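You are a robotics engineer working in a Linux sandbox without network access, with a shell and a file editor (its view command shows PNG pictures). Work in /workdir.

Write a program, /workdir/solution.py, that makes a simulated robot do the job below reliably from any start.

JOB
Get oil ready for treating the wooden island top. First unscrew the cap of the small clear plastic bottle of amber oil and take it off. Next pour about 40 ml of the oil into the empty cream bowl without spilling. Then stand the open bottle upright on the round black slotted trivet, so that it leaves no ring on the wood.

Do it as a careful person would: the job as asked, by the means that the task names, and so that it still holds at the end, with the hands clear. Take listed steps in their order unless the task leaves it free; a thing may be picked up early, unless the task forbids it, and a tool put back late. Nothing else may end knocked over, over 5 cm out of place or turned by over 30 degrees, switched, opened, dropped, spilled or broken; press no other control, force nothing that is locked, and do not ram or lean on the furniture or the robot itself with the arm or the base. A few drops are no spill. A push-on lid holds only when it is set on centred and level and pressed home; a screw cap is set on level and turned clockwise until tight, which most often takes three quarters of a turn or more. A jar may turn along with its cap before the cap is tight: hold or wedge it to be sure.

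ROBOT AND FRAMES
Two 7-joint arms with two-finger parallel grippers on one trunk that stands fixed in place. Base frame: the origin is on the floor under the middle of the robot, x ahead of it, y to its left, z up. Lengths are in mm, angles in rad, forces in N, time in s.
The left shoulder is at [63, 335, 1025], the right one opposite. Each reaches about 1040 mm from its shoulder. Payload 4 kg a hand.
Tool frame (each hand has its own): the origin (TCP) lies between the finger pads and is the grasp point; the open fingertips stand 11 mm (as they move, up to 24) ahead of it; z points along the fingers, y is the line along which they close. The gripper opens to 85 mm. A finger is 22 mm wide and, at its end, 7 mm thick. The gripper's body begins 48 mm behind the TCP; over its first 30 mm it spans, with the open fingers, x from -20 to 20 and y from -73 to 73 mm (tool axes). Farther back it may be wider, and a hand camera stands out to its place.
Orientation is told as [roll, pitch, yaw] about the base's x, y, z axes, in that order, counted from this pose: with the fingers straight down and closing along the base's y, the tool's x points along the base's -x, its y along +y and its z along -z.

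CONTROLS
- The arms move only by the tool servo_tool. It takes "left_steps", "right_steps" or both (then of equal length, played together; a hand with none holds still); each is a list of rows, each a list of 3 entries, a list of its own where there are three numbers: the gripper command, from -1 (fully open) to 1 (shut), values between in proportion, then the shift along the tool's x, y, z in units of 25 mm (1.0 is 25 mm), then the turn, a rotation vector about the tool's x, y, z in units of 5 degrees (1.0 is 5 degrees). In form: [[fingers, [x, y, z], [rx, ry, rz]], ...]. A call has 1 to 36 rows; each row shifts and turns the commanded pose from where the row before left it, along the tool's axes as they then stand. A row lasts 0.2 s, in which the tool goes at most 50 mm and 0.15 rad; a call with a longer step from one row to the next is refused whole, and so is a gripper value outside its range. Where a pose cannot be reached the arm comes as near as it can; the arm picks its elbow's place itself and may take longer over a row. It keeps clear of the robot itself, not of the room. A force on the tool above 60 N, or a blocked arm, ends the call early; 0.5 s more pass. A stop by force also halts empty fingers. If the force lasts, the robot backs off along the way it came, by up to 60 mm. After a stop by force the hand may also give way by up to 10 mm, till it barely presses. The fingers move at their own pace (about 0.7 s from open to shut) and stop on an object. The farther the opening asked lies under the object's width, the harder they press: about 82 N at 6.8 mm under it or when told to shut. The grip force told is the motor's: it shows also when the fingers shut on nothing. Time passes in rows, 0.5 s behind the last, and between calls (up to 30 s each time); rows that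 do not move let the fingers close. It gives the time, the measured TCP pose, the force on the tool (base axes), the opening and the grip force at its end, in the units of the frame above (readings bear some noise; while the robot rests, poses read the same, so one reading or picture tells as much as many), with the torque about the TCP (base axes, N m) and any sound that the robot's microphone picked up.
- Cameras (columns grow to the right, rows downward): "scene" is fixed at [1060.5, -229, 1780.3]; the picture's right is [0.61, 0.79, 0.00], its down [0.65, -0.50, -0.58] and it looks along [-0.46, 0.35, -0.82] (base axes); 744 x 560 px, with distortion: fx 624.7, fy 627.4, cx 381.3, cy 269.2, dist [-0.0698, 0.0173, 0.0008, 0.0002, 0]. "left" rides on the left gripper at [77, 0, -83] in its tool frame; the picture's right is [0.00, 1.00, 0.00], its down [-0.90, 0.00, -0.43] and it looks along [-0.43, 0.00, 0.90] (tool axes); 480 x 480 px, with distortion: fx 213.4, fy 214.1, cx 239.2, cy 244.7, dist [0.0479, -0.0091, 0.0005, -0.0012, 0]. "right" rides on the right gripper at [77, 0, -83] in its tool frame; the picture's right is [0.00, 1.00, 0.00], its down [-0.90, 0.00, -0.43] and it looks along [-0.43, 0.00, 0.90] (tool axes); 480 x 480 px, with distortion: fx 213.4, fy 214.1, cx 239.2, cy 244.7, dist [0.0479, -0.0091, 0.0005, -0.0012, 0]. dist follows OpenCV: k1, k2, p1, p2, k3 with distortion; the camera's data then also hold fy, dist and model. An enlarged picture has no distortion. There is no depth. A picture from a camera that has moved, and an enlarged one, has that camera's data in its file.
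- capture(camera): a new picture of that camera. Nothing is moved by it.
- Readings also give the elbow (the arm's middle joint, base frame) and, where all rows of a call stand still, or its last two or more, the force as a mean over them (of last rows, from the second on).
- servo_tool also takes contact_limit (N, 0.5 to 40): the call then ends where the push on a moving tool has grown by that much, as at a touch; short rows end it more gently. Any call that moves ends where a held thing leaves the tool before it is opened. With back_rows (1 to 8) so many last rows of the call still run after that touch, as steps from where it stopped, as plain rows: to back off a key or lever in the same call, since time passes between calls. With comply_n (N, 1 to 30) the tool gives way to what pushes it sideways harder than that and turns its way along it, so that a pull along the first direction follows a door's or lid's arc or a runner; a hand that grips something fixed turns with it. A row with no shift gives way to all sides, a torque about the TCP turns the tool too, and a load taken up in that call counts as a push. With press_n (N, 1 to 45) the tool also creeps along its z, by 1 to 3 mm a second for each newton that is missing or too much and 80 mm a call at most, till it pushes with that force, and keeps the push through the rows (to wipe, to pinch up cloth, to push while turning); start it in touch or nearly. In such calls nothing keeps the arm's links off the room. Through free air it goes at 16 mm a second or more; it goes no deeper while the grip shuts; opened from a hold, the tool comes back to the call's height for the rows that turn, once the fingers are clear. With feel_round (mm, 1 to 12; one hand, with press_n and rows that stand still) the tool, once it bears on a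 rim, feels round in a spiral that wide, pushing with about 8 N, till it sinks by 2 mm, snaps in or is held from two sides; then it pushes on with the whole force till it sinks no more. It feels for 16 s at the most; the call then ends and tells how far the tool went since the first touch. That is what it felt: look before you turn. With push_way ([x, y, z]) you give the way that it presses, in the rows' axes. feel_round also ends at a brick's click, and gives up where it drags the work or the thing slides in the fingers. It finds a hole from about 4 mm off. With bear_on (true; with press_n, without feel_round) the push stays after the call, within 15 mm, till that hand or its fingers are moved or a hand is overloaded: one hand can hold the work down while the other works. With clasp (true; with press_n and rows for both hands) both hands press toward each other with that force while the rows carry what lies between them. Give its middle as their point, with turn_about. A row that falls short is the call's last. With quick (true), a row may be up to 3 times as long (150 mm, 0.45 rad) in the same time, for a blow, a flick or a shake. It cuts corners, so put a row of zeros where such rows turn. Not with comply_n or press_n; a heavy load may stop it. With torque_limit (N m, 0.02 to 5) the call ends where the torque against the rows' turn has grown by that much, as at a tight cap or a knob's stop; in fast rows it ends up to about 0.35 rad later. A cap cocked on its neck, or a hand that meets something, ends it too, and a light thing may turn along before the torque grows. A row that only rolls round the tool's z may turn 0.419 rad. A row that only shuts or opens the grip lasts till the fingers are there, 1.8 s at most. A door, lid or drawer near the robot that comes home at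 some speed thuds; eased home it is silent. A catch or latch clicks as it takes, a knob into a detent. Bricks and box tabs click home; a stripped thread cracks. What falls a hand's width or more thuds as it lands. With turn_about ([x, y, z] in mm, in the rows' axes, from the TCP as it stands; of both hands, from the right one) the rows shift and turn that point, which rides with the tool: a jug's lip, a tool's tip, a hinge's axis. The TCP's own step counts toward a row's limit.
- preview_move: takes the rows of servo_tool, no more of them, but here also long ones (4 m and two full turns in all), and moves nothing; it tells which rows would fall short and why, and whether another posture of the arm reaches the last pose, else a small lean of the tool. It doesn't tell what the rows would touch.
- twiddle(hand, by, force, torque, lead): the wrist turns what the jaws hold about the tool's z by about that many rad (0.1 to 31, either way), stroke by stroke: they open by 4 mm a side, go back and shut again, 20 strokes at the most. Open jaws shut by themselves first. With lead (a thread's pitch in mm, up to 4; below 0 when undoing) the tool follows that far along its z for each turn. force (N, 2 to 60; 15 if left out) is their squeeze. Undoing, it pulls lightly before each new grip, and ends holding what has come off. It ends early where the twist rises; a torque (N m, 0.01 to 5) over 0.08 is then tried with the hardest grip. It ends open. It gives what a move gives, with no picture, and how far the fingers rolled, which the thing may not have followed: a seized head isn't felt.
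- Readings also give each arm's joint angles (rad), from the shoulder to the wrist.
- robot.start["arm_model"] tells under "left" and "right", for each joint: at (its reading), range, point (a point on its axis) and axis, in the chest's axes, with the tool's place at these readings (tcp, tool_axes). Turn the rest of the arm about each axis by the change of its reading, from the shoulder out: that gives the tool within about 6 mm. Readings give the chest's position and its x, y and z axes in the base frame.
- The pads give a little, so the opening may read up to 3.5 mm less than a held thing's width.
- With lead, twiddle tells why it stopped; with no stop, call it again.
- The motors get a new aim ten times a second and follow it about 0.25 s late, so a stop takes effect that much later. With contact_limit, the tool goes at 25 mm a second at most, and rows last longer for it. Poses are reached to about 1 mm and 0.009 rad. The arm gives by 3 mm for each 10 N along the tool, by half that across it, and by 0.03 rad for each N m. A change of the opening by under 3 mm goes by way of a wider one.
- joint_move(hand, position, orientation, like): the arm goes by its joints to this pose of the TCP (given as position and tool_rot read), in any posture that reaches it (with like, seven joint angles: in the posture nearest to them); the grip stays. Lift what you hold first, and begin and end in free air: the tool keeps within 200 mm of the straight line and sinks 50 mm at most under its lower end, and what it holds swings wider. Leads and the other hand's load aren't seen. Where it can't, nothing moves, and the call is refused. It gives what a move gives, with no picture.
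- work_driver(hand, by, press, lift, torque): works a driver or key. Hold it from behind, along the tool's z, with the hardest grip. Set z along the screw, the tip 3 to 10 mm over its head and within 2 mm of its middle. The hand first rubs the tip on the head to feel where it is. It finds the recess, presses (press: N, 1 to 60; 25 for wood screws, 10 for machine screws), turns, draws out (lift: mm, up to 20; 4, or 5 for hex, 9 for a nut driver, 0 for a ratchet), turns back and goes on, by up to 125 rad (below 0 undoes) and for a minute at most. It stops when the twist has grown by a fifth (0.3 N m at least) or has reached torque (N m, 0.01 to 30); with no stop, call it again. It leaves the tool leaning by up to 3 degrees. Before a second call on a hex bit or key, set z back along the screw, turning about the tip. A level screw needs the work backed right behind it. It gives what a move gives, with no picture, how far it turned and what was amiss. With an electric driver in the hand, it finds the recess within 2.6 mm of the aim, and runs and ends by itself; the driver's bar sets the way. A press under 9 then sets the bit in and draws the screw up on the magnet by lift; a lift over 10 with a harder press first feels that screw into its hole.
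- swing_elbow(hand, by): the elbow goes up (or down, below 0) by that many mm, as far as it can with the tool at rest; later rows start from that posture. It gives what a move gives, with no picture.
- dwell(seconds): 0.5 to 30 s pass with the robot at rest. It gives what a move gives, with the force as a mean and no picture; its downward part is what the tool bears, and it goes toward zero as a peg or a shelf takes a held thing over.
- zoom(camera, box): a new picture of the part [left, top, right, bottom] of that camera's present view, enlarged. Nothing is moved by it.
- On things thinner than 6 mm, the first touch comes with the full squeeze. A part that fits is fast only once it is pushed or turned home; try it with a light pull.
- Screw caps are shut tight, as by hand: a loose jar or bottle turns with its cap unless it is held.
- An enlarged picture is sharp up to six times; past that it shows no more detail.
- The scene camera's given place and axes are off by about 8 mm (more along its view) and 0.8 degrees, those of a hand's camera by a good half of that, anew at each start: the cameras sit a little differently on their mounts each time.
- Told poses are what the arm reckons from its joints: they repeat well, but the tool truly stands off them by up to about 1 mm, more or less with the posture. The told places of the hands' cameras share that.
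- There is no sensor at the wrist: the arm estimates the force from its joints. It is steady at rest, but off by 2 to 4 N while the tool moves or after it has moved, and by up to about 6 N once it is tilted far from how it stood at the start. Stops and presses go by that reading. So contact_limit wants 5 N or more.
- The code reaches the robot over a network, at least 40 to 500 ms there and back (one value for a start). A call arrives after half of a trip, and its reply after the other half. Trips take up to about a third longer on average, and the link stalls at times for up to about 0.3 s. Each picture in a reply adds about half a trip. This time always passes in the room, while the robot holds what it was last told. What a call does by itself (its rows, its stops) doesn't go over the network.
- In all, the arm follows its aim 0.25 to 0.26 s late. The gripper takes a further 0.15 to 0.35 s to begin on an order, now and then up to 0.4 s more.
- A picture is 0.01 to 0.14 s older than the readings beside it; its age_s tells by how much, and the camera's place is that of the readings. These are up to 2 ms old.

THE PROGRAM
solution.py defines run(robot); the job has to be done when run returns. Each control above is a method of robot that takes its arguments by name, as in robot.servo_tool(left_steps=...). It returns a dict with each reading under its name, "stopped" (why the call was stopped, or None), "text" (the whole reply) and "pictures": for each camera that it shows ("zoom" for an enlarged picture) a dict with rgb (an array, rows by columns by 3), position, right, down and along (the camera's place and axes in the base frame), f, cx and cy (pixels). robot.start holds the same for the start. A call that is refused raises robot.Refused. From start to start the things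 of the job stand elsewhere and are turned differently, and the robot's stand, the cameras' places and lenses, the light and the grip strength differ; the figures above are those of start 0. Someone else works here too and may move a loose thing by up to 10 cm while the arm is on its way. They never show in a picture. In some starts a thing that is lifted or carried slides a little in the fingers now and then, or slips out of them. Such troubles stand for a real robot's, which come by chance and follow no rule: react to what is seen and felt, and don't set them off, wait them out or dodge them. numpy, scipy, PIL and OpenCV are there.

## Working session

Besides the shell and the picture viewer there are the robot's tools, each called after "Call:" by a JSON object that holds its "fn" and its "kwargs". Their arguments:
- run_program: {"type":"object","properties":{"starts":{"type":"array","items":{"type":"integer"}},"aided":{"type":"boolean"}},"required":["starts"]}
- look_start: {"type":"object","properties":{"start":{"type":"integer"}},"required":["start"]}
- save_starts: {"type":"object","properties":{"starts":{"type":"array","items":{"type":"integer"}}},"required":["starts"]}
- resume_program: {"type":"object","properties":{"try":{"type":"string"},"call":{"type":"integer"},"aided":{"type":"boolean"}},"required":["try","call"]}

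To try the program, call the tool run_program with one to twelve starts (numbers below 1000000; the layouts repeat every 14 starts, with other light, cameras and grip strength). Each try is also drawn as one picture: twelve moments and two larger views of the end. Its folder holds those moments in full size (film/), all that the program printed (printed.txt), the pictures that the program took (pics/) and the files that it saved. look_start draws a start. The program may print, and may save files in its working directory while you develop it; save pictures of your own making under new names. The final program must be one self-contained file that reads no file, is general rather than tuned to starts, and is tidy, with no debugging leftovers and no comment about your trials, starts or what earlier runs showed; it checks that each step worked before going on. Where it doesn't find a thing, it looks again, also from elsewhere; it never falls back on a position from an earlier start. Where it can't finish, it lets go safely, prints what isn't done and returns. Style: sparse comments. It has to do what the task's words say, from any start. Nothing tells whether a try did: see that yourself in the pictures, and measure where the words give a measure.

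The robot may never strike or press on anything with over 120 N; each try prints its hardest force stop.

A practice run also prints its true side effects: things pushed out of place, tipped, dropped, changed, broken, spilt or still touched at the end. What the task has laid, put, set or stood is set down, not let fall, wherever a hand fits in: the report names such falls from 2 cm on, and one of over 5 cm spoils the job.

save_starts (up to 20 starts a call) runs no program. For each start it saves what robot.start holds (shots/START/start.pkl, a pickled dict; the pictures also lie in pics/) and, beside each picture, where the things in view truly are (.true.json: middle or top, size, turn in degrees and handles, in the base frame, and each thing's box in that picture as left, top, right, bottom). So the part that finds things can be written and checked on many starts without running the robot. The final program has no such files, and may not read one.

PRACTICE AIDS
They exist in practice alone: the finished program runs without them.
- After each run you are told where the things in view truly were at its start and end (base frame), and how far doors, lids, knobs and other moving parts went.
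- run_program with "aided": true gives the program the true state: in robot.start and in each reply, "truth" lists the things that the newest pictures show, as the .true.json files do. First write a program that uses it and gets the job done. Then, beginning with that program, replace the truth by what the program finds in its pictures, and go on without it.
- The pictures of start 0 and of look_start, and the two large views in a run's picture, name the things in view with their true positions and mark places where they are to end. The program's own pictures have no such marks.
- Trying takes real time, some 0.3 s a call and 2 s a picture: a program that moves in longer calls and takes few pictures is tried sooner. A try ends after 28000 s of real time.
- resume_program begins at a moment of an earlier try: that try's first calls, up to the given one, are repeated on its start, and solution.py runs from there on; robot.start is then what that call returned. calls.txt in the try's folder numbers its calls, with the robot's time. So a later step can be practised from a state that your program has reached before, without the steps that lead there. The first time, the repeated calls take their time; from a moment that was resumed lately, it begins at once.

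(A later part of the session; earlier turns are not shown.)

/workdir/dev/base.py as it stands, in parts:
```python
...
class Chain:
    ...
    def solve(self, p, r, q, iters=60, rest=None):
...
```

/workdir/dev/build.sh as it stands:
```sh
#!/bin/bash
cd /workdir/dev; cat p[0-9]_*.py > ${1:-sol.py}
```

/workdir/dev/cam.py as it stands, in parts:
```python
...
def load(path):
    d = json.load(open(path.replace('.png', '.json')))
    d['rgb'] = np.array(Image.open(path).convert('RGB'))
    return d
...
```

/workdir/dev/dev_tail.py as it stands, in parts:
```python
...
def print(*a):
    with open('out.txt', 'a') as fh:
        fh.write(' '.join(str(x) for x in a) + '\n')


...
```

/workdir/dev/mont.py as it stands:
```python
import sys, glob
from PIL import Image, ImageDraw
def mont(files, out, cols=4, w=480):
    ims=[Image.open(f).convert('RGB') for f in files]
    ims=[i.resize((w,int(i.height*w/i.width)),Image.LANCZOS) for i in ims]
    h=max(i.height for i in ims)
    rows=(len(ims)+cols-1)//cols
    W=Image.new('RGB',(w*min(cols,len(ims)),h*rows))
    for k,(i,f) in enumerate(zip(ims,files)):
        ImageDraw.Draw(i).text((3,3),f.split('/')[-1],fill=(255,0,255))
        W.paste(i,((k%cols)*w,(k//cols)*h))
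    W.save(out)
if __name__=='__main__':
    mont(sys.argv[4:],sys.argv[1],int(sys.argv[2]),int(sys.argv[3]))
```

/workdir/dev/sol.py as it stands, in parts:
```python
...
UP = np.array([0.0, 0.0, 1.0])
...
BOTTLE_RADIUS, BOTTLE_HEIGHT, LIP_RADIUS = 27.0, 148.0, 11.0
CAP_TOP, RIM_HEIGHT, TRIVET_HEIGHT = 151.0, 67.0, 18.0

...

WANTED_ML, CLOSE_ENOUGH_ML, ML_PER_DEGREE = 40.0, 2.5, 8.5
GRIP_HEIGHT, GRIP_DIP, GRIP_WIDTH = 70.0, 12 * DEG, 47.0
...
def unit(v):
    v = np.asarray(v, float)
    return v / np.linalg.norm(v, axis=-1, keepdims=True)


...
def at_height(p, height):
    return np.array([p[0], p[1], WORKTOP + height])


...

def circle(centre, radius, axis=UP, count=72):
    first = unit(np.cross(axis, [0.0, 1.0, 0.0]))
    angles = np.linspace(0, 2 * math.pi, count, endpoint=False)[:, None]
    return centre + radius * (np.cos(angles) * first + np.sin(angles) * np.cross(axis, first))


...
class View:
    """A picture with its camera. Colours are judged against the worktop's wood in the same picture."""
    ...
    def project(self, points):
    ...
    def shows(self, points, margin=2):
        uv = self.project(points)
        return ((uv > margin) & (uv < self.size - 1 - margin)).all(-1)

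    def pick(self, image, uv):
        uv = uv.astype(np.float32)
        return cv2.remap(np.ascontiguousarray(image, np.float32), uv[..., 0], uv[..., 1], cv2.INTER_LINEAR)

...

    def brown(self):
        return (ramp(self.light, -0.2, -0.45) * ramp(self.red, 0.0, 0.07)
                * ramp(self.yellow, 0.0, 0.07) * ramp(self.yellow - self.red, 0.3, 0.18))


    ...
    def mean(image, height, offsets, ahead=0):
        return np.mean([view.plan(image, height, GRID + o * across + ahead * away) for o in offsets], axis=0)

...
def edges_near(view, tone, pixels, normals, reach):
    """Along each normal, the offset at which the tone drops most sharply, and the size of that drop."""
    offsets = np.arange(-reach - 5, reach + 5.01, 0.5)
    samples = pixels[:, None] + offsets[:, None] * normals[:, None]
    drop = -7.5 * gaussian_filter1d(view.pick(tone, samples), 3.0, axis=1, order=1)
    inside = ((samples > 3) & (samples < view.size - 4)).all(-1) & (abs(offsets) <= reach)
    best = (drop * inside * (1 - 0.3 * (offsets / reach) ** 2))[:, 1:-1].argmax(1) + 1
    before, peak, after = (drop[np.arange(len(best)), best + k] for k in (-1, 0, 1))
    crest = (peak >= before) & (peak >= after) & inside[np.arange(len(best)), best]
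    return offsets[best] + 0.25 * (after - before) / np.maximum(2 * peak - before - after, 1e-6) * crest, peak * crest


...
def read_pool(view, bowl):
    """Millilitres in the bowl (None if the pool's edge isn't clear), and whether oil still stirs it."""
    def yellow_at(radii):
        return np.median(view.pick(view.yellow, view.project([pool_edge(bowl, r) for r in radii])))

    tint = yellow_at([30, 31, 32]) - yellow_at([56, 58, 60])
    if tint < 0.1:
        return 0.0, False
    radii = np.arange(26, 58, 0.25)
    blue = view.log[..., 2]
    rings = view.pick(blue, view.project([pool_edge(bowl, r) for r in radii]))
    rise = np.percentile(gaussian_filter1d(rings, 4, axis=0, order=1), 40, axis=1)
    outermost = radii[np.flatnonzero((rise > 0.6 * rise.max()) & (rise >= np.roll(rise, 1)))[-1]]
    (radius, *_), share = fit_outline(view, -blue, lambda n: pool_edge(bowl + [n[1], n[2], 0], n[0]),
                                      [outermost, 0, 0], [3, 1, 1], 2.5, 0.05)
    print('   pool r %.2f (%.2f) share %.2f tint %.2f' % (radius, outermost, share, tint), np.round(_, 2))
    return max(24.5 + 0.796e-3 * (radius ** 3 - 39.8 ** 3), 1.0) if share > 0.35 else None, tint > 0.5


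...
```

```bash
cd /workdir; for s in 1 2 4 5 6 10 11; do echo "== $s"; grep -v 'File\|^  *[~^]\|raise\|Traceback\|^    [a-z_]' runs/013_start$s/out.txt | grep -v 'truth. [lpt]' | head -12 | cut -c1-110; done; F=""; for s in 1 2 4 5 6 10; do F="$F $(ls runs/013_start$s/pics/*.png | tail -n +4 | head -4)"; done; python3 dev/mont.py /tmp/a.png 8 230 $F
```

```text
== 1
    [truth] block oil bottle [791.  75. 989.] 0
holder left [804.  80. 915.] [752. 268. 915.] [844. -96. 915.]
  lookout [796.  76. 915.] heading -13.972997438482997 -18.972997438483
  cap [788.5  76.4 918.5] share 0.99
  cap [785.4  77.2 915.6] share 0.47
  lookout [792.  76. 915.] heading -19.600979266077935 -19.600979266077935
  cap [789.   76.6 918.5] share 0.99
  cap [787.5  77.1 915.9] share 0.41
  lookout [792.  76. 915.] heading -19.57389757718599 -19.57389757718599
  cap [788.7  76.9 918.5] share 0.98
  cap [787.7  77.3 915.8] share 0.41
  lookout [792.  76. 915.] heading -19.562610452194367 -19.562610452194367
== 2
    [truth] block oil bottle [865. -81. 989.] 0
holder left [868. -96. 915.] [760. 216. 915.] [ 836. -248.  915.]
  lookout [868. -84. 915.] heading -28.125643843068037 -28.125643843068037
  cap [869.1 -86.  909.2] share 0.95
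  cap [870.  -86.5 914.6] share 0.56
  cap [873.9 -88.2 913.2] share 0.50
  lookout [868. -84. 915.] heading -27.53816329738385 -27.53816329738385
  cap [869.2 -86.  909.2] share 0.95
  cap [870.4 -86.3 914.6] share 0.57
  cap [873.7 -87.9 913.3] share 0.51
  lookout [868. -84. 915.] heading -27.516476993461236 -27.516476993461236
  cap [868.8 -85.8 909.4] share 0.91
== 4
    [truth] block oil bottle [ 752. -106.  989.] 0
holder left [ 752. -104.  915.] [924. 344. 915.] [ 948. -212.  915.]
  lookout [ 764. -108.  915.] heading -32.4738826124652 -32.4738826124652
  cap [ 760.8 -106.9  912.7] share 0.50
  lookout [ 764. -108.  915.] heading -32.26180401167388 -32.26180401167388
  cap [ 760.9 -107.   912.3] share 0.64
  cap [ 763.5 -110.7  916.2] share 0.49
  lookout [ 764. -108.  915.] heading -32.318412509046624 -32.318412509046624
  cap [ 760.8 -107.   912.3] share 0.64
  cap [ 763.1 -110.1  916.5] share 0.51
  lookout [ 764. -108.  915.] heading -32.32224965101778 -32.32224965101778
  cap [ 760.8 -107.1  912.3] share 0.57
== 5
    [truth] block oil bottle [758. -54. 989.] 0
holder right [752. -36. 915.] [688. 200. 915.] [ 936. -292.  915.]
  lookout [756. -52. 915.] heading 23.415865465255116 23.415865465255116
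  cap [758.9 -51.6 915.9] share 0.98
  cap [755.  -54.2 918.5] share 0.50
  lookout [756. -52. 915.] heading 22.115563553305492 22.115563553305492
  cap [758.8 -51.3 916. ] share 1.00
  cap [756.4 -53.4 917.8] share 0.50
  lookout [756. -52. 915.] heading 22.136919388281033 22.136919388281033
  cap [759.1 -51.4 916.1] share 0.99
  cap [761.2 -51.2 916.1] share 0.34
  lookout [756. -52. 915.] heading 22.12437565058162 22.12437565058162
== 6
    [truth] block oil bottle [660. 202. 989.] 0
holder left [660. 200. 915.] [856. 372. 915.] [ 676. -116.  915.]
  lookout [656. 204. 915.] heading 12.256874967715982 -12.743125032284018
  cap [658.  203.6 918. ] share 0.99
  cap [657.1 202.2 918.9] share 0.66
  cap [662.3 203.3 916.3] share 0.50
  lookout [660. 208. 915.] heading -37.602593579016066 -12.60259357901607
  cap [660.  206.6 919.4] share 0.99
  cap [657.5 208.1 919.8] share 0.78
  cap [661.7 204.7 915.3] share 0.32
  lookout [656. 208. 915.] heading -37.05152613815341 -12.051526138153415
  cap [659.9 206.7 918.7] share 0.98
== 10
    [truth] block oil bottle [682. 154. 989.] 0
holder left [668. 156. 915.] [680. 324. 915.] [728. -80. 915.]
  lookout [672. 148. 915.] heading 8.562330894808941 -16.43766910519106
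  cap [681.6 151.6 916.4] share 0.39
  lookout [672. 152. 915.] heading 2.974564694387148 -17.025435305612852
  cap [681.1 152.7 916.4] share 0.49
  lookout [672. 152. 915.] heading 3.3188625112731134 -16.681137488726886
  cap [680.9 152.1 916.4] share 0.50
  lookout [672. 152. 915.] heading 3.3188625112731134 -16.681137488726886
  cap [681.4 152.5 916.4] share 0.48
  lookout [672. 152. 915.] heading 3.3188625112731134 -16.681137488726886
  cap [681.  152.2 916.4] share 0.48
== 11
    [truth] block oil bottle [634. -63. 989.] 0
holder left [624. -48. 915.] [920. 260. 915.] [792. -20. 915.]
  lookout [636. -60. 915.] heading -19.286243829198217 -34.28624382919821
  cap [633.  -57.2 914.3] share 0.77
  cap [628.8 -56.8 915.6] share 0.80
  cap [629.5 -57.5 915.2] share 0.77
    [truth] block oil bottle [636. -60. 989.] 1
  hold 0.5 -4.8 2.6 share 0.63 width 52.8
    [truth] block oil bottle [634. -58. 989.] 1
  hold 3.2 1.0 -0.2 share 0.31 width 51.9
    [truth] block oil bottle [640. -61. 989.] 0
 line 721, in run
```

View /tmp/a.png

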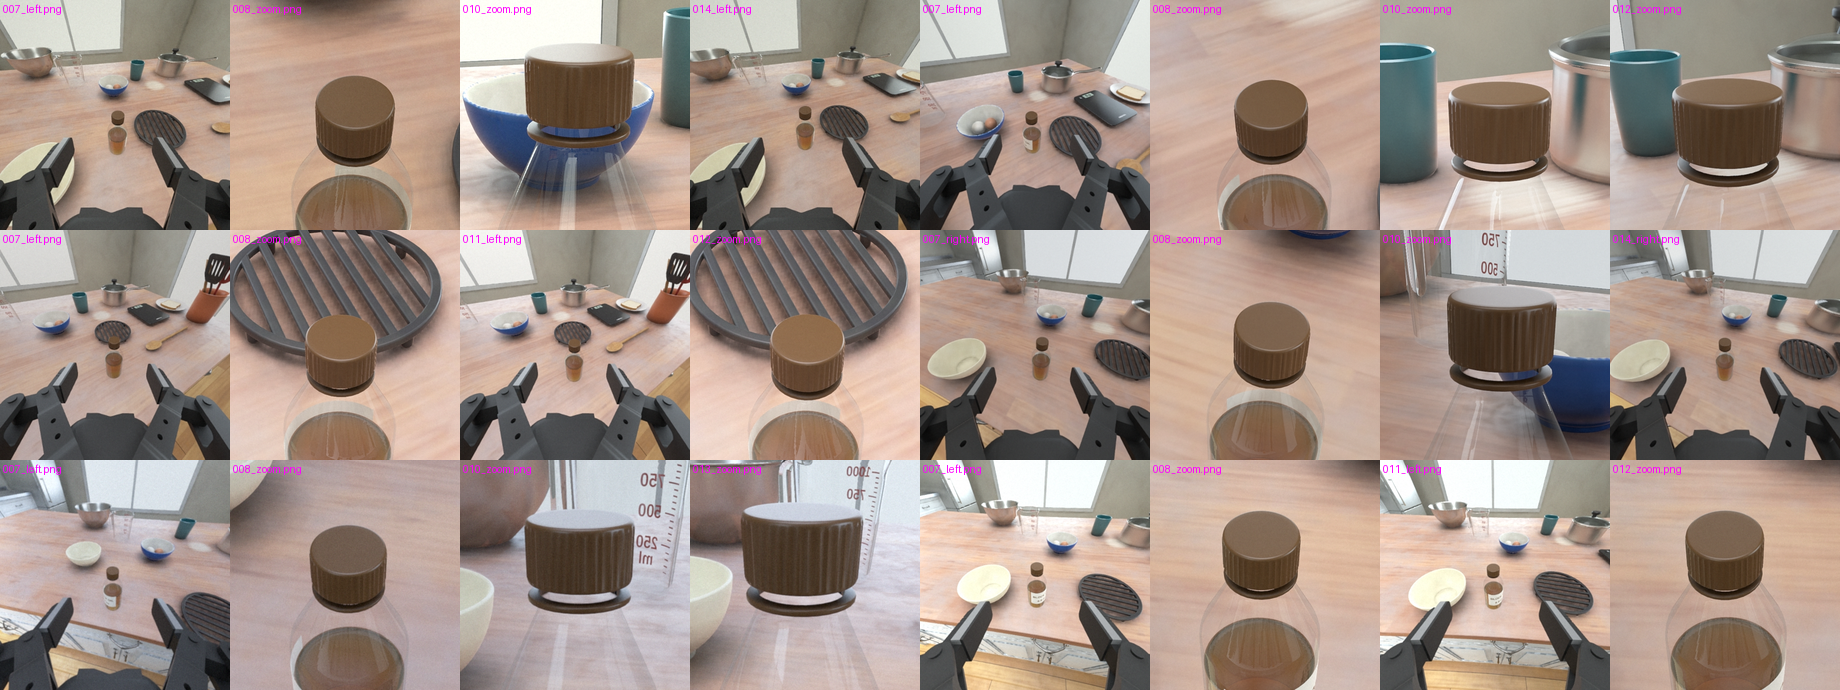

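```bash
cd /workdir; for s in 3 7 8 9 13; do echo "== $s"; grep -v 'File\|^  *[~^]\|raise\|Traceback\|^    [a-z_]' runs/013_start$s/out.txt | grep -v 'truth. [lpt]\|^  bowl \[\|cap \[\|lookout' | cut -c1-100 | awk 'BEGIN{n=0} /tilt/{n++; if(n>7) next} /pool r/{if(n>6) next} {print}' | tr '\n' ';' | sed 's/  */ /g; s/\([0-9]\.[0-9][0-9]\)[0-9]*/\1/g'; echo; done; tail -6 runs/013_start11/log.txt | cut -c1-250; grep twiddle runs/013_start*/log.txt | cut -c1-260
```

```text
== 3
 [truth] block oil bottle [653. 59. 989.] 0;holder left [664. 56. 915.] [816. 288. 915.] [ 872. -112. 915.]; [truth] block oil bottle [653. 61. 989.] 0; hold 2.9 0.7 0.6 share 0.68 width 51.6; [truth] block oil bottle [ 653. 61. 1019.] 0; hold 3.0 0.7 0.2 share 0.69 width 51.6; [truth] block oil bottle [ 653. 61. 1084.] 0; hold 3.2 0.8 0.6 share 0.66 width 51.6; [truth] block oil bottle [ 639. -33. 1076.] 18; hold -1.0 2.4 -1.8 share 0.33 width 51.1; hold -1.4 2.1 -1.6 share 0.42 width 51.1; twiddle it turns too hard, or the strokes slip, at about 0.02 N m 12.7 2 -0.03; cap width 24.0; hold 2.5 3.7 -0.2 share 0.24 width 51.1; cap spot [ 680. -488. 915.] 1.0; cap down stopped in row 7 (right hand): the force [ 680.5 -487.8 939.1]; bowl found [808. 296. 915.]; hold 3.7 3.1 -0.2 share 0.27 width 51.1; hold 1.8 -2.7 -0.1 share 0.24 width 51.1; tilt 83.46 (83.50) 0.0 False 94.6; tilt 83.46 (83.50) 0.0 False 100.3; tilt 83.51 (83.50) 0.0 False 106.1; tilt 85.71 (85.51) 0.0 False 113.3; tilt 85.71 (85.51) 0.0 False 119.1; tilt 85.71 (85.51) 0.0 False 124.9; tilt 87.85 (87.71) 0.0 False 132.1; hold 3.2 -1.3 0.1 share 0.22 width 51.1; POURED (0.0, False); trivet found [ 868. -100. 915.]; trivet [865.2 -99. 916. ] share 0.64; hold -0.4 0.9 -0.8 share 0.26 width 51.1; trivet [ 867.5 -102.5 915.7] share 0.55;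 down stopped in row 5 (left hand): the force [865.8 -99.8 944.7] [0.6, -1.4, -1.2]; trivet [ 866.5 -101.9 915.3] share 0.49;
== 7
 [truth] block oil bottle [792. 56. 989.] 0;holder left [784. 60. 915.] [760. 416. 915.] [ 760. -252. 915.]; hold 1.5 0.4 0.5 share 0.64 width 52.7; hold 1.3 0.4 0.5 share 0.68 width 52.7; hold 1.5 0.3 -0.1 share 0.68 width 52.7; hold 1.1 0.4 0.4 share 0.67 width 52.7; hold 1.4 0.5 -0.1 share 0.68 width 52.7; twiddle it has come off its thread and is still held 29.1 3 -5.93; cap width 29.1; hold -1.2 0.1 5.9 share 0.82 width 52.7; cap spot [ 676. -380. 915.] 0.98; cap down stopped in row 7 (right hand): the force [ 675.7 -381.1 938.8]; bowl found [772. 420. 915.]; hold -1.8 0.1 3.4 share 0.81 width 51.5; hold -3.7 0.1 -4.2 share 0.93 width 51.5; tilt 83.70 (83.50) 0.0 False 135.5; tilt 83.70 (83.50) 0.0 False 141.7; tilt 83.70 (83.50) 0.0 False 147.9; pool r 35.41 (35.25) share 0.79 tint 0.51 [-0.1 -0.7]; tilt 85.83 (85.70) 9.67 True 155.7; pool r 38.56 (38.50) share 0.91 tint 0.20 [ 0. -0.3]; tilt 85.83 (85.70) 19.94 False 161.9; pool r 38.86 (39.00) share 0.88 tint 0.21 [ 0. -0.3]; tilt 85.83 (85.70) 21.01 False 168.1; pool r 38.92 (38.75) share 0.78 tint 0.69 [-0. -0.4]; tilt 87.35 (87.73) 21.26 True 175.8; hold -3.3 0.2 -4.1 share 0.89 width 51.5; POURED (np.float64(44.06), np.False_); trivet found [ 780. -252. 915.]; trivet [ 777.5 -251.8 915.8] share 0.69; hold 2.4 0.4 0.8 share 0.14 width 51.5; trivet [ 777.4 -254. 915.4] share 0.54; down stopped in row 5 (left hand): the force [ 777.3 -252. 939.8] [-0.2, 1.3, 2.6]; trivet [ 777.2 -253.7 915.3] share 0.59;
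== 8
 [truth] block oil bottle [661. 11. 989.] 0;holder left [676. 0. 915.] [808. 360. 915.] [ 832. -236. 915.]; hold 1.3 -0.1 0.6 share 0.54 width 52.0; [truth] block oil bottle [ 661. 11. 1019.] 0; hold 1.8 -0.3 -0.1 share 0.67 width 52.0; [truth] block oil bottle [ 660. 11. 1084.] 0; hold 1.3 -0.2 0.9 share 0.61 width 52.0; [truth] block oil bottle [ 649. -39. 1084.] 18; hold 1.1 -0.1 0.4 share 0.70 width 52.0; hold 1.7 -0.4 -0.3 share 0.78 width 52.0; twiddle it has come off its thread and is still held 29.6 3 -5.93; cap width 29.6; hold -0.2 -0.0 4.4 share 0.91 width 51.5; cap spot [ 700. -336. 915.] 0.99; cap down stopped in row 6 (right hand): the force [ 699.6 -336.2 941.8]; bowl found [792. 380. 915.]; hold -0.5 -0.2 5.5 share 0.84 width 51.5; hold 0.6 -0.2 4.7 share 0.82 width 51.5; pool r 35.07 (35.00) share 0.75 tint 0.46 [ 0. -0.4]; tilt 83.38 (83.50) 8.64 False 105.7; pool r 35.53 (35.50) share 0.78 tint 0.54 [ 0.1 -0.6]; tilt 83.38 (83.50) 10.02 True 111.6; pool r 38.25 (38.25) share 0.78 tint 0.22 [ 0.1 -0. ]; tilt 83.38 (83.50) 18.84 False 117.5; pool r 39.54 (39.50) share 0.64 tint 0.73 [-0. -0.1]; tilt 85.61 (85.38) 23.53 True 124.9; pool r 42.59 (42.75) share 0.78 tint 0.30 [0. 0.1]; tilt 85.61 (85.38) 35.79 False 130.8; pool r 42.66 (42.75) share 0.75 tint 0.30 [ 0.1 -0.3]; tilt 85.61 (85.38) 36.10 False 136.9; pool r 45.48 (45.25) share 0.72 tint 0.77 [ 0. -0.6]; tilt 85.99 (86.00) 49.19 True 143.8; hold 1.5 -0.3 2.3 share 0.86 width 51.5; POURED (np.float64(43.11), np.False_); trivet found [ 820. -224. 915.]; trivet [ 821.1 -222. 913.8] share 0.89; hold -0.6 -1.0 4.8 share 0.88 width 51.5; trivet [ 821.2 -221.7 913.8] share 0.62; down stopped in row 8 (left hand): the force [ 821.7 -221. 932.9] [2.1, 1.1, -0.1]; trivet [ 821.1 -221.7 913.8] share 0.60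;
== 9
 [truth] block oil bottle [500. -2. 989.] 0;holder left [488. -16. 915.] [732. 200. 915.] [ 640. -236. 915.]; hold 1.8 1.1 1.5 share 0.55 width 53.0; [truth] block oil bottle [ 499. -2. 1019.] 1; hold 1.6 1.1 1.6 share 0.59 width 53.0; [truth] block oil bottle [ 499. -3. 1085.] 1; hold 1.3 1.3 2.5 share 0.64 width 53.0; [truth] block oil bottle [ 652. -43. 1084.] 18; hold -1.4 2.5 4.4 share 0.43 width 53.0; hold -1.7 1.8 6.3 share 0.48 width 53.0; twiddle it has come off its thread and is still held 28.9 3 -5.93; cap width 28.9; hold -0.6 1.0 7.1 share 0.82 width 53.0; cap spot [ 716. -360. 915.] 0.99; cap down stopped in row 7 (right hand): the force [ 716.1 -360.2 940.3]; bowl found [748. 204. 915.]; hold 0.1 1.5 6.7 share 0.78 width 53.0; hold 0.5 1.5 4.4 share 0.75 width 53.0; pool r 34.88 (35.00) share 0.86 tint 0.45 [0.1 0.8]; tilt 83.34 (83.50) 8.10 False 100.9; pool r 37.17 (37.75) share 0.91 tint 0.17 [0.7 1.6]; tilt 83.34 (83.50) 15.18 False 106.6; pool r 37.38 (37.75) share 0.95 tint 0.17 [0.3 0.9]; tilt 83.34 (83.50) 15.88 False 112.3; pool r 39.17 (39.25) share 0.64 tint 0.65 [0.6 0.8]; tilt 85.34 (85.34) 22.16 True 119.5; pool r 39.91 (40.00) share 0.51 tint 0.58 [0.1 0.8]; tilt 85.34 (85.34) 24.93 True 125.2; pool r 43.49 (43.25) share 0.46 tint 0.24 [0.2 0.6]; tilt 85.34 (85.34) 39.79 False 131.0; hold 0.5 1.9 4.1 share 0.83 width 53.0; pool r 43.23 (43.50) share 0.83 tint 0.26 [0.3 0.7]; POURED (np.float64(38.60), np.False_); trivet found [ 660. -228. 915.]; trivet [ 660.2 -229.7 911.5] share 0.85; hold -1.1 1.4 7.2 share 0.84 width 53.0; trivet [ 660.8 -229.3 913.8] share 0.65; down stopped in row 8 (left hand): the force [ 660.6 -230.4 933.1] [2.8, 1.6, 4.9]; trivet [ 660.8 -229.3 913.6] share 0.59;
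== 13
 [truth] block oil bottle [834. 206. 989.] 0;holder left [824. 212. 915.] [652. 352. 915.] [760. -20. 915.]; [truth] block oil bottle [835. 203. 989.] 0; hold 0.7 3.3 0.2 share 0.62 width 52.0; [truth] block oil bottle [ 835. 204. 1019.] 0; hold 1.0 3.3 -0.1 share 0.66 width 52.0; [truth] block oil bottle [ 835. 203. 1084.] 0; hold 0.6 3.0 0.0 share 0.67 width 52.0; [truth] block oil bottle [ 650. -41. 1077.] 19; hold -0.4 3.6 -2.9 share 0.50 width 51.6; hold -0.7 3.2 -2.9 share 0.47 width 51.6; twiddle it has come off its thread and is still held 29.1 3 -5.76; cap width 29.1; hold -0.1 -3.5 0.1 share 0.26 width 51.6; cap spot [ 628. -468. 915.] 0.97;<run_path>.Trouble: the right arm fell short of [ 628. -468. 1040.];;
11 servo_tool t=19.7 left [630.0, -57.1, 985.5] q=[0.602, 0.754, -0.269, 2.0, 2.585, 1.091, -2.765] F=[-2.7, -0.6, 0.3] w=85.2 None | []
12 servo_tool t=21.8 left [629.5, -57.4, 986.1] q=[0.606, 0.756, -0.267, 2.0, 2.587, 1.1, -2.761] F=[-3.1, -1.3, 0.3] w=52.8 None | []
13 zoom {'camera': 'left', 'box': [109, 89, 368, 349]} [('block oil bottle', [636.0, -60.0, 989.0], 1), ('lid', [637.0, -59.0, 1059.0], 1)]
14 servo_tool t=23.4 left [629.7, -56.9, 1016.1] q=[0.595, 0.684, -0.279, 1.991, 2.546, 1.03, -2.712] F=[-2.3, 0.9, -2.9] w=51.9 None | []
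15 zoom {'camera': 'left', 'box': [109, 89, 368, 349]} [('block oil bottle', [634.0, -58.0, 989.0], 1), ('lid', [633.0, -60.0, 1059.0], 1)]
16 servo_tool t=25.8 left [629.6, -57.5, 1080.3] q=[0.595, 0.541, -0.274, 1.944, 2.449, 0.873, -2.599] F=[-1.9, 0.5, 1.7] w=50.1 stopped in row 5 (left hand): the held thing left the tool; the commanded pose is now the measured one | []
runs/013_start13/log.txt:23 twiddle t=61.5 right [622.7, -55.6, 1173.8] q=[0.433, 0.578, -0.038, 0.702, 0.017, 1.548, 2.62] F=[0.0, -0.6, -1.6] w=29.1 it has come off its thread and is still held | []
runs/013_start3/log.txt:23 twiddle t=50.3 right [623.2, -54.3, 1174.9] q=[0.555, 0.578, 0.274, 0.705, -0.185, 1.559, 0.304] F=[-1.4, 1.2, -0.4] w=12.7 it turns too hard, or the strokes slip, at about 0.02 N m | []
runs/013_start7/log.txt:43 twiddle t=83.4 right [622.0, -54.8, 1175.2] q=[0.332, 0.614, -0.339, 0.653, 0.225, 1.595, 2.716] F=[-1.6, 1.4, 0.1] w=29.1 it has come off its thread and is still held | []
runs/013_start8/log.txt:23 twiddle t=58.0 right [623.0, -52.9, 1175.7] q=[0.312, 0.597, -0.396, 0.7, 0.276, 1.55, 2.691] F=[-1.2, 0.0, 0.9] w=29.6 it has come off its thread and is still held | []
runs/013_start9/log.txt:23 twiddle t=57.0 right [626.8, -57.2, 1175.1] q=[0.29, 0.616, -0.428, 0.674, 0.281, 1.569, 2.695] F=[-2.4, -1.2, -0.5] w=28.9 it has come off its thread and is still held | []
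```

```bash
cd /workdir; cat > dev/pick.py <<'E'
"""pick.py run camera kind -> picture files, with truth from log.txt"""
import sys,glob,re,json
def pictures(run):
    files=sorted(f for f in glob.glob(run+'/pics/*.png') if '/000_' not in f)
    lines=[l for l in open(run+'/log.txt') if l.split()[1] in ('zoom','capture')]
    return list(zip(files,lines))
def holds(run):
    out=[]
    for f,l in pictures(run):
        m=re.search(r"'box': \[(\d+), (\d+), (\d+), (\d+)\]",l)
        if m and int(m[3])-int(m[1])>240 and abs(int(m[1])+int(m[3])-480)<30: out.append((f,l))
    return out
if __name__=='__main__':
    for r in sys.argv[1:]:
        print(' '.join(f for f,l in holds(r)))
E
for s in 3 7 9; do python3 - <<E
import sys; sys.path.insert(0,'dev')
from pick import *
for f,l in holds('runs/013_start$s'): print($s,f[-12:],l[l.index(']}')+2:].strip())
E
done; python3 dev/mont.py /tmp/a.png 8 230 $(python3 dev/pick.py runs/013_start3 | cut -d' ' -f3,4,6,8) $(python3 dev/pick.py runs/013_start11) $(python3 dev/pick.py runs/013_start13 | cut -d' ' -f3,4) $(python3 dev/pick.py runs/013_start7 | cut -d' ' -f3-10) $(python3 dev/pick.py runs/013_start9 | cut -d' ' -f3-10)
```

```text
3 016_zoom.png [('block oil bottle', [653.0, 61.0, 989.0], 0), ('lid', [653.0, 61.0, 1058.0], 0)]
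3 018_zoom.png [('block oil bottle', [653.0, 61.0, 1018.0], 0), ('lid', [653.0, 61.0, 1088.0], 0)]
3 021_zoom.png [('block oil bottle', [653.0, 61.0, 1084.0], 0), ('lid', [653.0, 61.0, 1153.0], 0)]
3 023_zoom.png [('block oil bottle', [639.0, -33.0, 1076.0], 18), ('lid', [619.0, -42.0, 1142.0], 18)]
3 026_zoom.png [('block oil bottle', [639.0, -33.0, 1076.0], 18), ('lid', [619.0, -42.0, 1142.0], 18)]
3 031_zoom.png [('block oil bottle', [639.0, -33.0, 1076.0], 18), ('lid', [619.0, -42.0, 1142.0], 18)]
3 051_zoom.png [('block oil bottle', [703.0, 440.0, 1083.0], 1), ('lid', [702.0, 440.0, 1152.0], 1)]
3 054_zoom.png [('block oil bottle', [804.0, 393.0, 1048.0], 74), ('lid', [794.0, 327.0, 1067.0], 74)]
3 109_zoom.png [('block oil bottle', [820.0, 388.0, 1063.0], 91), ('lid', [798.0, 322.0, 1062.0], 91)]
3 120_zoom.png [('block oil bottle', [851.0, -93.0, 1075.0], 5), ('lid', [845.0, -90.0, 1145.0], 5)]
7 040_zoom.png [('block oil bottle', [792.0, 56.0, 989.0], 0), ('lid', [792.0, 56.0, 1058.0], 0)]
7 042_zoom.png [('block oil bottle', [792.0, 56.0, 1018.0], 0), ('lid', [792.0, 56.0, 1088.0], 0)]
7 044_zoom.png [('block oil bottle', [792.0, 55.0, 1084.0], 0), ('lid', [792.0, 55.0, 1153.0], 0)]
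7 047_zoom.png [('block oil bottle', [649.0, -41.0, 1083.0], 17), ('lid', [630.0, -50.0, 1150.0], 17)]
7 049_zoom.png [('block oil bottle', [649.0, -40.0, 1083.0], 17), ('lid', [631.0, -50.0, 1150.0], 17)]
7 055_zoom.png [('block oil bottle', [648.0, -41.0, 1085.0], 18), ('lid', [615.0, -58.0, 1202.0], 18)]
7 075_zoom.png [('block oil bottle', [655.0, 547.0, 1089.0], 0)]
7 078_zoom.png [('block oil bottle', [762.0, 506.0, 1046.0], 74)]
7 123_zoom.png [('block oil bottle', [774.0, 506.0, 1050.0], 86)]
7 135_zoom.png [('block oil bottle', [778.0, -251.0, 1077.0], 8), ('lid', [675.0, -380.0, 923.0], 0)]
9 016_zoom.png [('block oil bottle', [499.0, -3.0, 989.0], 1), ('lid', [498.0, -3.0, 1059.0], 1)]
9 018_zoom.png [('block oil bottle', [499.0, -2.0, 1019.0], 1), ('lid', [498.0, -3.0, 1089.0], 1)]
9 020_zoom.png [('block oil bottle', [499.0, -3.0, 1085.0], 1), ('lid', [498.0, -3.0, 1154.0], 1)]
9 023_zoom.png [('block oil bottle', [652.0, -43.0, 1084.0], 18), ('lid', [633.0, -53.0, 1150.0], 18)]
9 025_zoom.png [('block oil bottle', [652.0, -43.0, 1084.0], 18), ('lid', [633.0, -53.0, 1150.0], 18)]
9 030_zoom.png [('block oil bottle', [652.0, -44.0, 1085.0], 18), ('lid', [618.0, -60.0, 1202.0], 19)]
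9 049_zoom.png [('block oil bottle', [682.0, 366.0, 1089.0], 0)]
9 052_zoom.png [('block oil bottle', [771.0, 292.0, 1044.0], 76)]
9 073_zoom.png [('block oil bottle', [778.0, 289.0, 1044.0], 85)]
9 084_zoom.png [('block oil bottle', [665.0, -233.0, 1085.0], 0), ('lid', [716.0, -359.0, 923.0], 0)]
```

View /tmp/a.png

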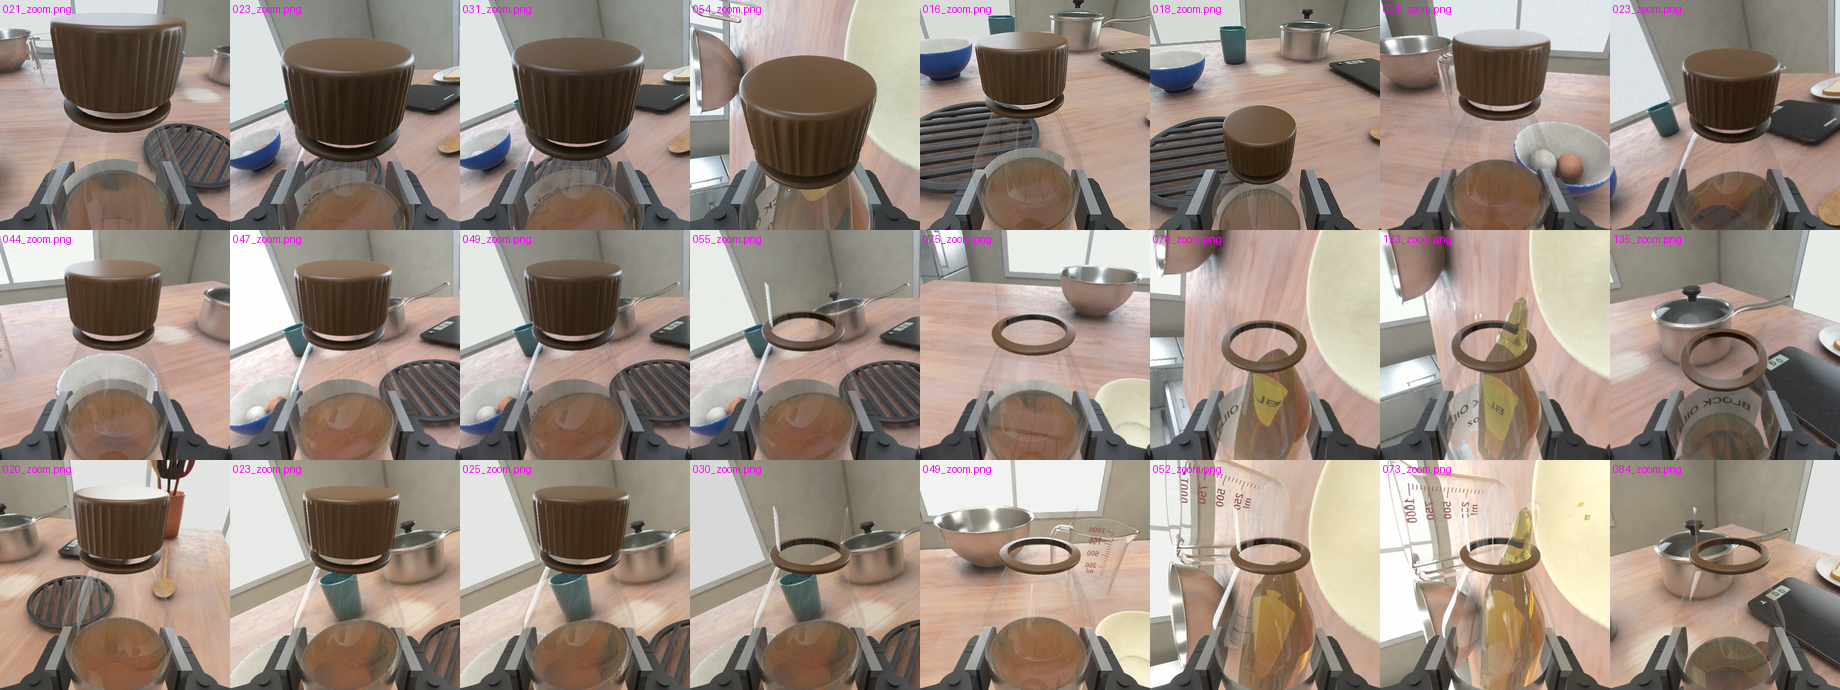

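```bash
cd /workdir
python3 - <<'E' > /tmp/files
import sys; sys.path.insert(0,'dev')
from pick import *
for s,(a,b) in ((7,(-15,-7)),(8,(-17,-9)),(9,(-16,-8))):
    p=[f for f,l in pictures(f'runs/013_start{s}')]
    print(' '.join(p[a-1:b-1]))
E
python3 dev/mont.py /tmp/a.png 8 230 $(cat /tmp/files); grep 'pool r\|tilt' runs/013_start8/out.txt | tail -8 | cut -c1-90;  grep 'pool r\|tilt' runs/013_start7/out.txt | tail -8 | cut -c1-90
```

```text
  tilt 85.61 (85.38) 36.104687864234705 False 136.9
   pool r 45.48 (45.25) share 0.72 tint 0.77 [ 0.  -0.6]
  tilt 85.99 (86.00) 49.19173890898617 True 143.8
   pool r 44.35 (44.50) share 0.82 tint 0.32 [0. 0.]
  tilt 85.99 (86.00) 43.749846130405246 False 149.7
   pool r 44.19 (44.25) share 0.75 tint 0.32 [ 0.1 -0.1]
  tilt 85.99 (86.00) 43.021952118375 False 155.7
   pool r 44.21 (44.25) share 0.84 tint 0.33 [ 0.1 -0.3]
  tilt 87.75 (87.81) 36.14582534866203 False 207.8
   pool r 45.78 (46.00) share 0.88 tint 0.76 [-0.1 -0.6]
  tilt 88.42 (88.13) 50.705691312186886 True 215.2
   pool r 44.38 (44.50) share 0.80 tint 0.30 [ 0.1 -0.2]
  tilt 88.42 (88.13) 43.90971858623229 False 221.3
   pool r 44.40 (44.50) share 0.75 tint 0.30 [ 0.1 -0.1]
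  tilt 88.42 (88.13) 43.97808333510454 False 227.6
   pool r 44.42 (44.50) share 0.80 tint 0.31 [ 0.1 -0.2]
```

View /tmp/a.png

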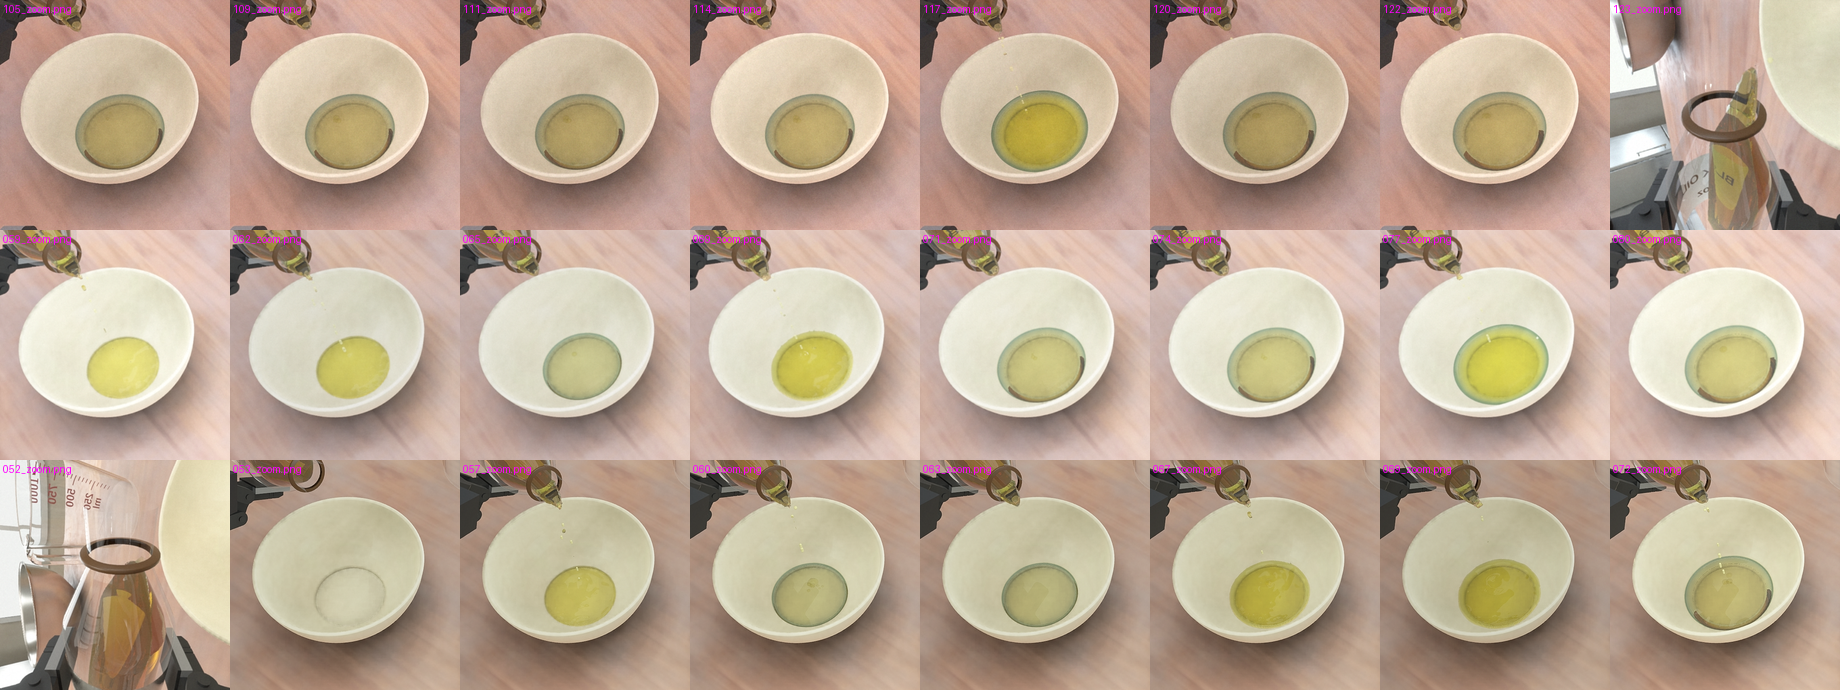

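```bash
cd /workdir/dev; cat > p2_fit.py <<'E'


# An outline is an array of rows [point, normal]; the thing's own tone lies behind each normal.

def hoop(eye, centre, radius, axis=UP, arc=(-math.pi, math.pi), thick=0.0, inward=False):
    """The outline of a circle, with angles counted from its side toward the eye."""
    side = unit(np.cross(axis, eye - centre))
    near = np.cross(side, axis)
    angles = np.arange(*arc, 0.09)[:, None]
    points = centre + radius * (np.cos(angles) * near + np.sin(angles) * side)
    normals = unit(np.cross(np.cos(angles) * side - np.sin(angles) * near, eye - points)) * (-1 if inward else 1)
    return np.stack([points + thick * normals, normals], axis=1)


def ring_outline(eye, ring, axis=UP):
    return np.vstack([hoop(eye, ring, 13.7, axis, thick=1.3, inward=inward) for inward in (False, True)])


def cap_outline(eye, ring, axis=UP):
    across = np.cross(axis, eye - ring)
    side, lean = unit(across), CAP_RADIUS / np.linalg.norm(across)
    normals = [lean * np.cross(side, axis) + way * math.sqrt(1 - lean ** 2) * side for way in (-1, 1)]
    flanks = [[ring + CAP_RADIUS * normal + height * axis, normal]
              for normal in normals for height in np.linspace(5, 17, 20)]
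    return np.vstack([flanks, hoop(eye, ring, 13.7, axis, (-1.5, 1.5), 1.3),
                      hoop(eye, ring + 3.7 * axis, CAP_RADIUS, axis, (-0.8, 0.8)),
                      hoop(eye, ring + 18.7 * axis, CAP_RADIUS - 1, axis, (2.1, 4.2), 1.0)])


def in_picture(view, outline):
    """Pixels and normals of an outline, and the pixels to a millimetre there."""
    pixels = view.project(outline[:, 0])
    normals = view.project(outline.sum(1)) - pixels
    return pixels, unit(normals + 1e-9), np.median(np.linalg.norm(normals, axis=1))


def best_shift(view, tone, outline, shifts, blur, contrast):
    """The shift that lays the outline best on the tone's edges."""
    _, normals, scale = in_picture(view, outline)
    sigma = np.clip(blur * scale, 1, 20)
    down, right = np.gradient(cv2.GaussianBlur(tone, (0, 0), sigma))
    pixels = view.project(outline[:, 0] + shifts[:, None])
    drops = -2.5 * sigma * (view.pick(right, pixels) * normals[:, 0] + view.pick(down, pixels) * normals[:, 1])
    return shifts[np.tanh(drops / (3 * contrast)).mean(1).argmax()]


def edges_near(view, tone, pixels, normals, reach):
    """Along each normal, the offset at which the tone drops most sharply, and the size of that drop."""
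    offsets = np.arange(-reach - 5, reach + 5.01, 0.5)
    samples = pixels[:, None] + offsets[:, None] * normals[:, None]
    drop = -7.5 * gaussian_filter1d(view.pick(tone, samples), 3.0, axis=1, order=1)
    usable = ((samples > 3) & (samples < view.size - 4)).all(-1) & (abs(offsets) <= reach)
    drop *= usable & (drop >= np.roll(drop, 1, axis=1)) & (drop >= np.roll(drop, -1, axis=1))
    best = (drop * (1 - 0.5 * (offsets / reach) ** 2)).argmax(1)
    return offsets[best], drop[np.arange(len(best)), best]


def fit_outline(view, tone, model, guess, slack, reach, contrast):
    """Fit the numbers of an outline, model(numbers), to the edges within reach.

    Returns the numbers and the share of the outline that lies on an edge.
    """
    guess, slack = np.array(guess, float), np.array(slack, float)
    numbers, share = guess, 0.0
    for span in reach * np.array([1.0, 0.8, 0.5, 0.4]):
        outline = model(numbers)
        if view.shows(outline[:, 0]).mean() < 0.3:
            return guess, 0.0
        pixels, normals, scale = in_picture(view, outline)
        offsets, drops = edges_near(view, tone, pixels, normals, max(span * scale, 2.5))
        slopes = np.column_stack([20 * ((view.project(model(numbers + nudge)[:, 0]) - pixels) * normals).sum(1)
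                                  for nudge in np.diag(slack) / 20])
        change = np.zeros(len(guess))
        for width in max(0.15 * span * scale, 0.7) * np.array([8, 4, 2, 1, 1]):
            weights = (drops > contrast) / (1 + ((offsets - slopes @ change) / width) ** 2) ** 2 / (2 * width) ** 2
            change = np.linalg.solve(slopes.T @ (weights[:, None] * slopes) + np.eye(len(guess)),
                                     slopes.T @ (weights * offsets) - (numbers - guess) / slack)
        numbers = numbers + change * slack
        share = np.mean((drops > contrast) & (abs(offsets - slopes @ change) < max(0.25 * reach * scale, 1.5)))
    return numbers, share


def lattice(*ranges):
    return np.array(list(itertools.product(*(np.arange(-reach, reach + 0.01, step) for reach, step in ranges))))


def fit_neck(view, outline, foot, reach):
    """The foot of the upright bottle, from the outline of its cap or neck ring."""
    ring = foot + RING_HEIGHT * UP
    ring += best_shift(view, view.dark_brown(), outline(view.eye, ring),
                       lattice((reach, reach / 10), (reach, reach / 10), (7.5, 1.5)), 0.8, 0.15)
    ring, share = fit_outline(view, view.dark_brown(), lambda p: outline(view.eye, p), ring, [3, 3, 3], 2.0, 0.12)
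    return ring - RING_HEIGHT * UP, share


def fit_round(view, tone, foot, radius, height, contrast):
    """The foot of a round thing, from its outer edge at that height."""
    foot = foot + best_shift(view, tone, hoop(view.eye, foot + height * UP, radius),
                             lattice((24, 2), (24, 2), (0, 1)), 2.0, contrast)
    return fit_outline(view, tone, lambda p: hoop(view.eye, p + height * UP, radius), foot, [6, 6, 6], 4.0, contrast)


def fit_bowl(view, foot):
    return fit_round(view, -view.red, foot, RIM_RADIUS, RIM_HEIGHT, 0.03)


def fit_trivet(view, foot):
    return fit_round(view, -view.light, foot, TRIVET_RADIUS, TRIVET_HEIGHT - 5, 0.15)


def read_pool(view, bowl):
    """Millilitres in the bowl (None if the pool's edge isn't clear), and whether oil still stirs them."""
    def edge(radius, x=0.0, y=0.0):
        return hoop(view.eye, bowl + [x, y, 14.7 + 0.72 * (radius - 39.8)], radius)

    def along(image, radii):
        return view.pick(image, view.project([edge(radius)[:, 0] for radius in radii]))

    tint = np.median(along(view.yellow, range(18, 30))) - np.median(along(view.yellow, range(56, 62)))
    if tint < 0.08:
        return 0.0, False
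    radii, blue = np.arange(26, 58, 0.25), view.log[..., 2]
    rise = np.percentile(gaussian_filter1d(along(blue, radii), 4, axis=0, order=1), 45, axis=1)
    outermost = radii[np.flatnonzero((rise > 0.6 * rise.max()) & (rise >= np.roll(rise, 1)))[-1]]
    (radius, _, _), share = fit_outline(view, -blue, lambda n: edge(*n), [outermost, 0, 0], [2, 0.7, 0.7], 2.5, 0.05)
    millilitres = max(24.5 + 0.796e-3 * (radius ** 3 - 39.8 ** 3), 1.0)
    print('   pool r %.2f (%.2f) share %.2f tint %.2f' % (radius, outermost, share, tint))
    return millilitres if share > 0.35 else None, tint > 0.33 + 0.02 * (radius - 35)
E
python3 - <<'E'
s=open('p0_head.py').read()
a=s.index('CAP_TOP, RIM_HEIGHT'); b=s.index('WANTED_ML')
s=s[:a]+'''CAP_RADIUS, CAP_TOP, RING_HEIGHT = 14.9, 151.0, 131.3
RIM_RADIUS, RIM_HEIGHT = 75.4, 67.0
TRIVET_RADIUS, TRIVET_HEIGHT = 90.0, 18.0

'''+s[b:]
s=s[:s.index('\n\ndef circle(')]
open('p0_head.py','w').write(s)
s=open('p1_vision.py').read()
s=s.replace('''    def brown(self):''','''    def dark_brown(self):
        return self.red + self.yellow - 0.6 * self.light

    def brown(self):''')
open('p1_vision.py','w').write(s)
E
./build.sh; cat > t_cap.py <<'E'
from sol import *
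import pick, cam, glob, re, sys, time
np.set_printoptions(precision=1,suppress=True,linewidth=200)
def overlay(p,v,outline):
    im=p['rgb'].copy()
    for u,w in v.project(outline[:,0]): cv2.circle(im,(int(u*8),int(w*8)),10,(0,255,0),-1,cv2.LINE_AA,3)
    return im
ims=[]
rng=np.random.default_rng(0)
for run in sorted(glob.glob('../runs/013_start*')):
    n=0; row=[]
    for f,l in pick.pictures(run):
        if 'zoom' not in f or int(l.split()[0])>45: continue
        t=dict((a,np.array(b)) for a,b,c in eval(l[l.index(']}')+2:]))
        if 'lid' not in t or abs(t['lid'][2]-1058)>1.5: continue
        p=cam.load(f); v=View(p)
        true=at_height(t['lid'],0)
        t0=time.time()
        foot,share=fit_neck(v,cap_outline,true+[*rng.uniform(-8,8,2),0],15)
        row.append('%d:%s %.2f'%(np.linalg.norm(v.eye-t['lid']),foot-true,share)); n+=1
        if n in (1,2,3): ims.append(overlay(p,v,cap_outline(v.eye,foot+RING_HEIGHT*UP)))
        if n>=4: break
    print(run[-7:],' | '.join(row))
print(time.time()-t0)
ims=[cv2.resize(i[60:420,60:420],(200,200),interpolation=cv2.INTER_AREA) for i in ims]; ims+=[ims[0]*0]*(-len(ims)%9)
cv2.imwrite('/tmp/a.png',np.vstack([np.hstack(ims[i:i+9]) for i in range(0,len(ims),9)])[...,::-1])
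E
python3 t_cap.py
```

```text
Traceback (most recent call last):
  File "/workdir/dev/t_cap.py", line 1, in <module>
    from sol import *
  File "/workdir/dev/sol.py", line 467, in <module>
    class Job:
  File "/workdir/dev/sol.py", line 561, in Job
    def check_hold(self, outline=CAP):
                                 ^^^
NameError: name 'CAP' is not defined
```

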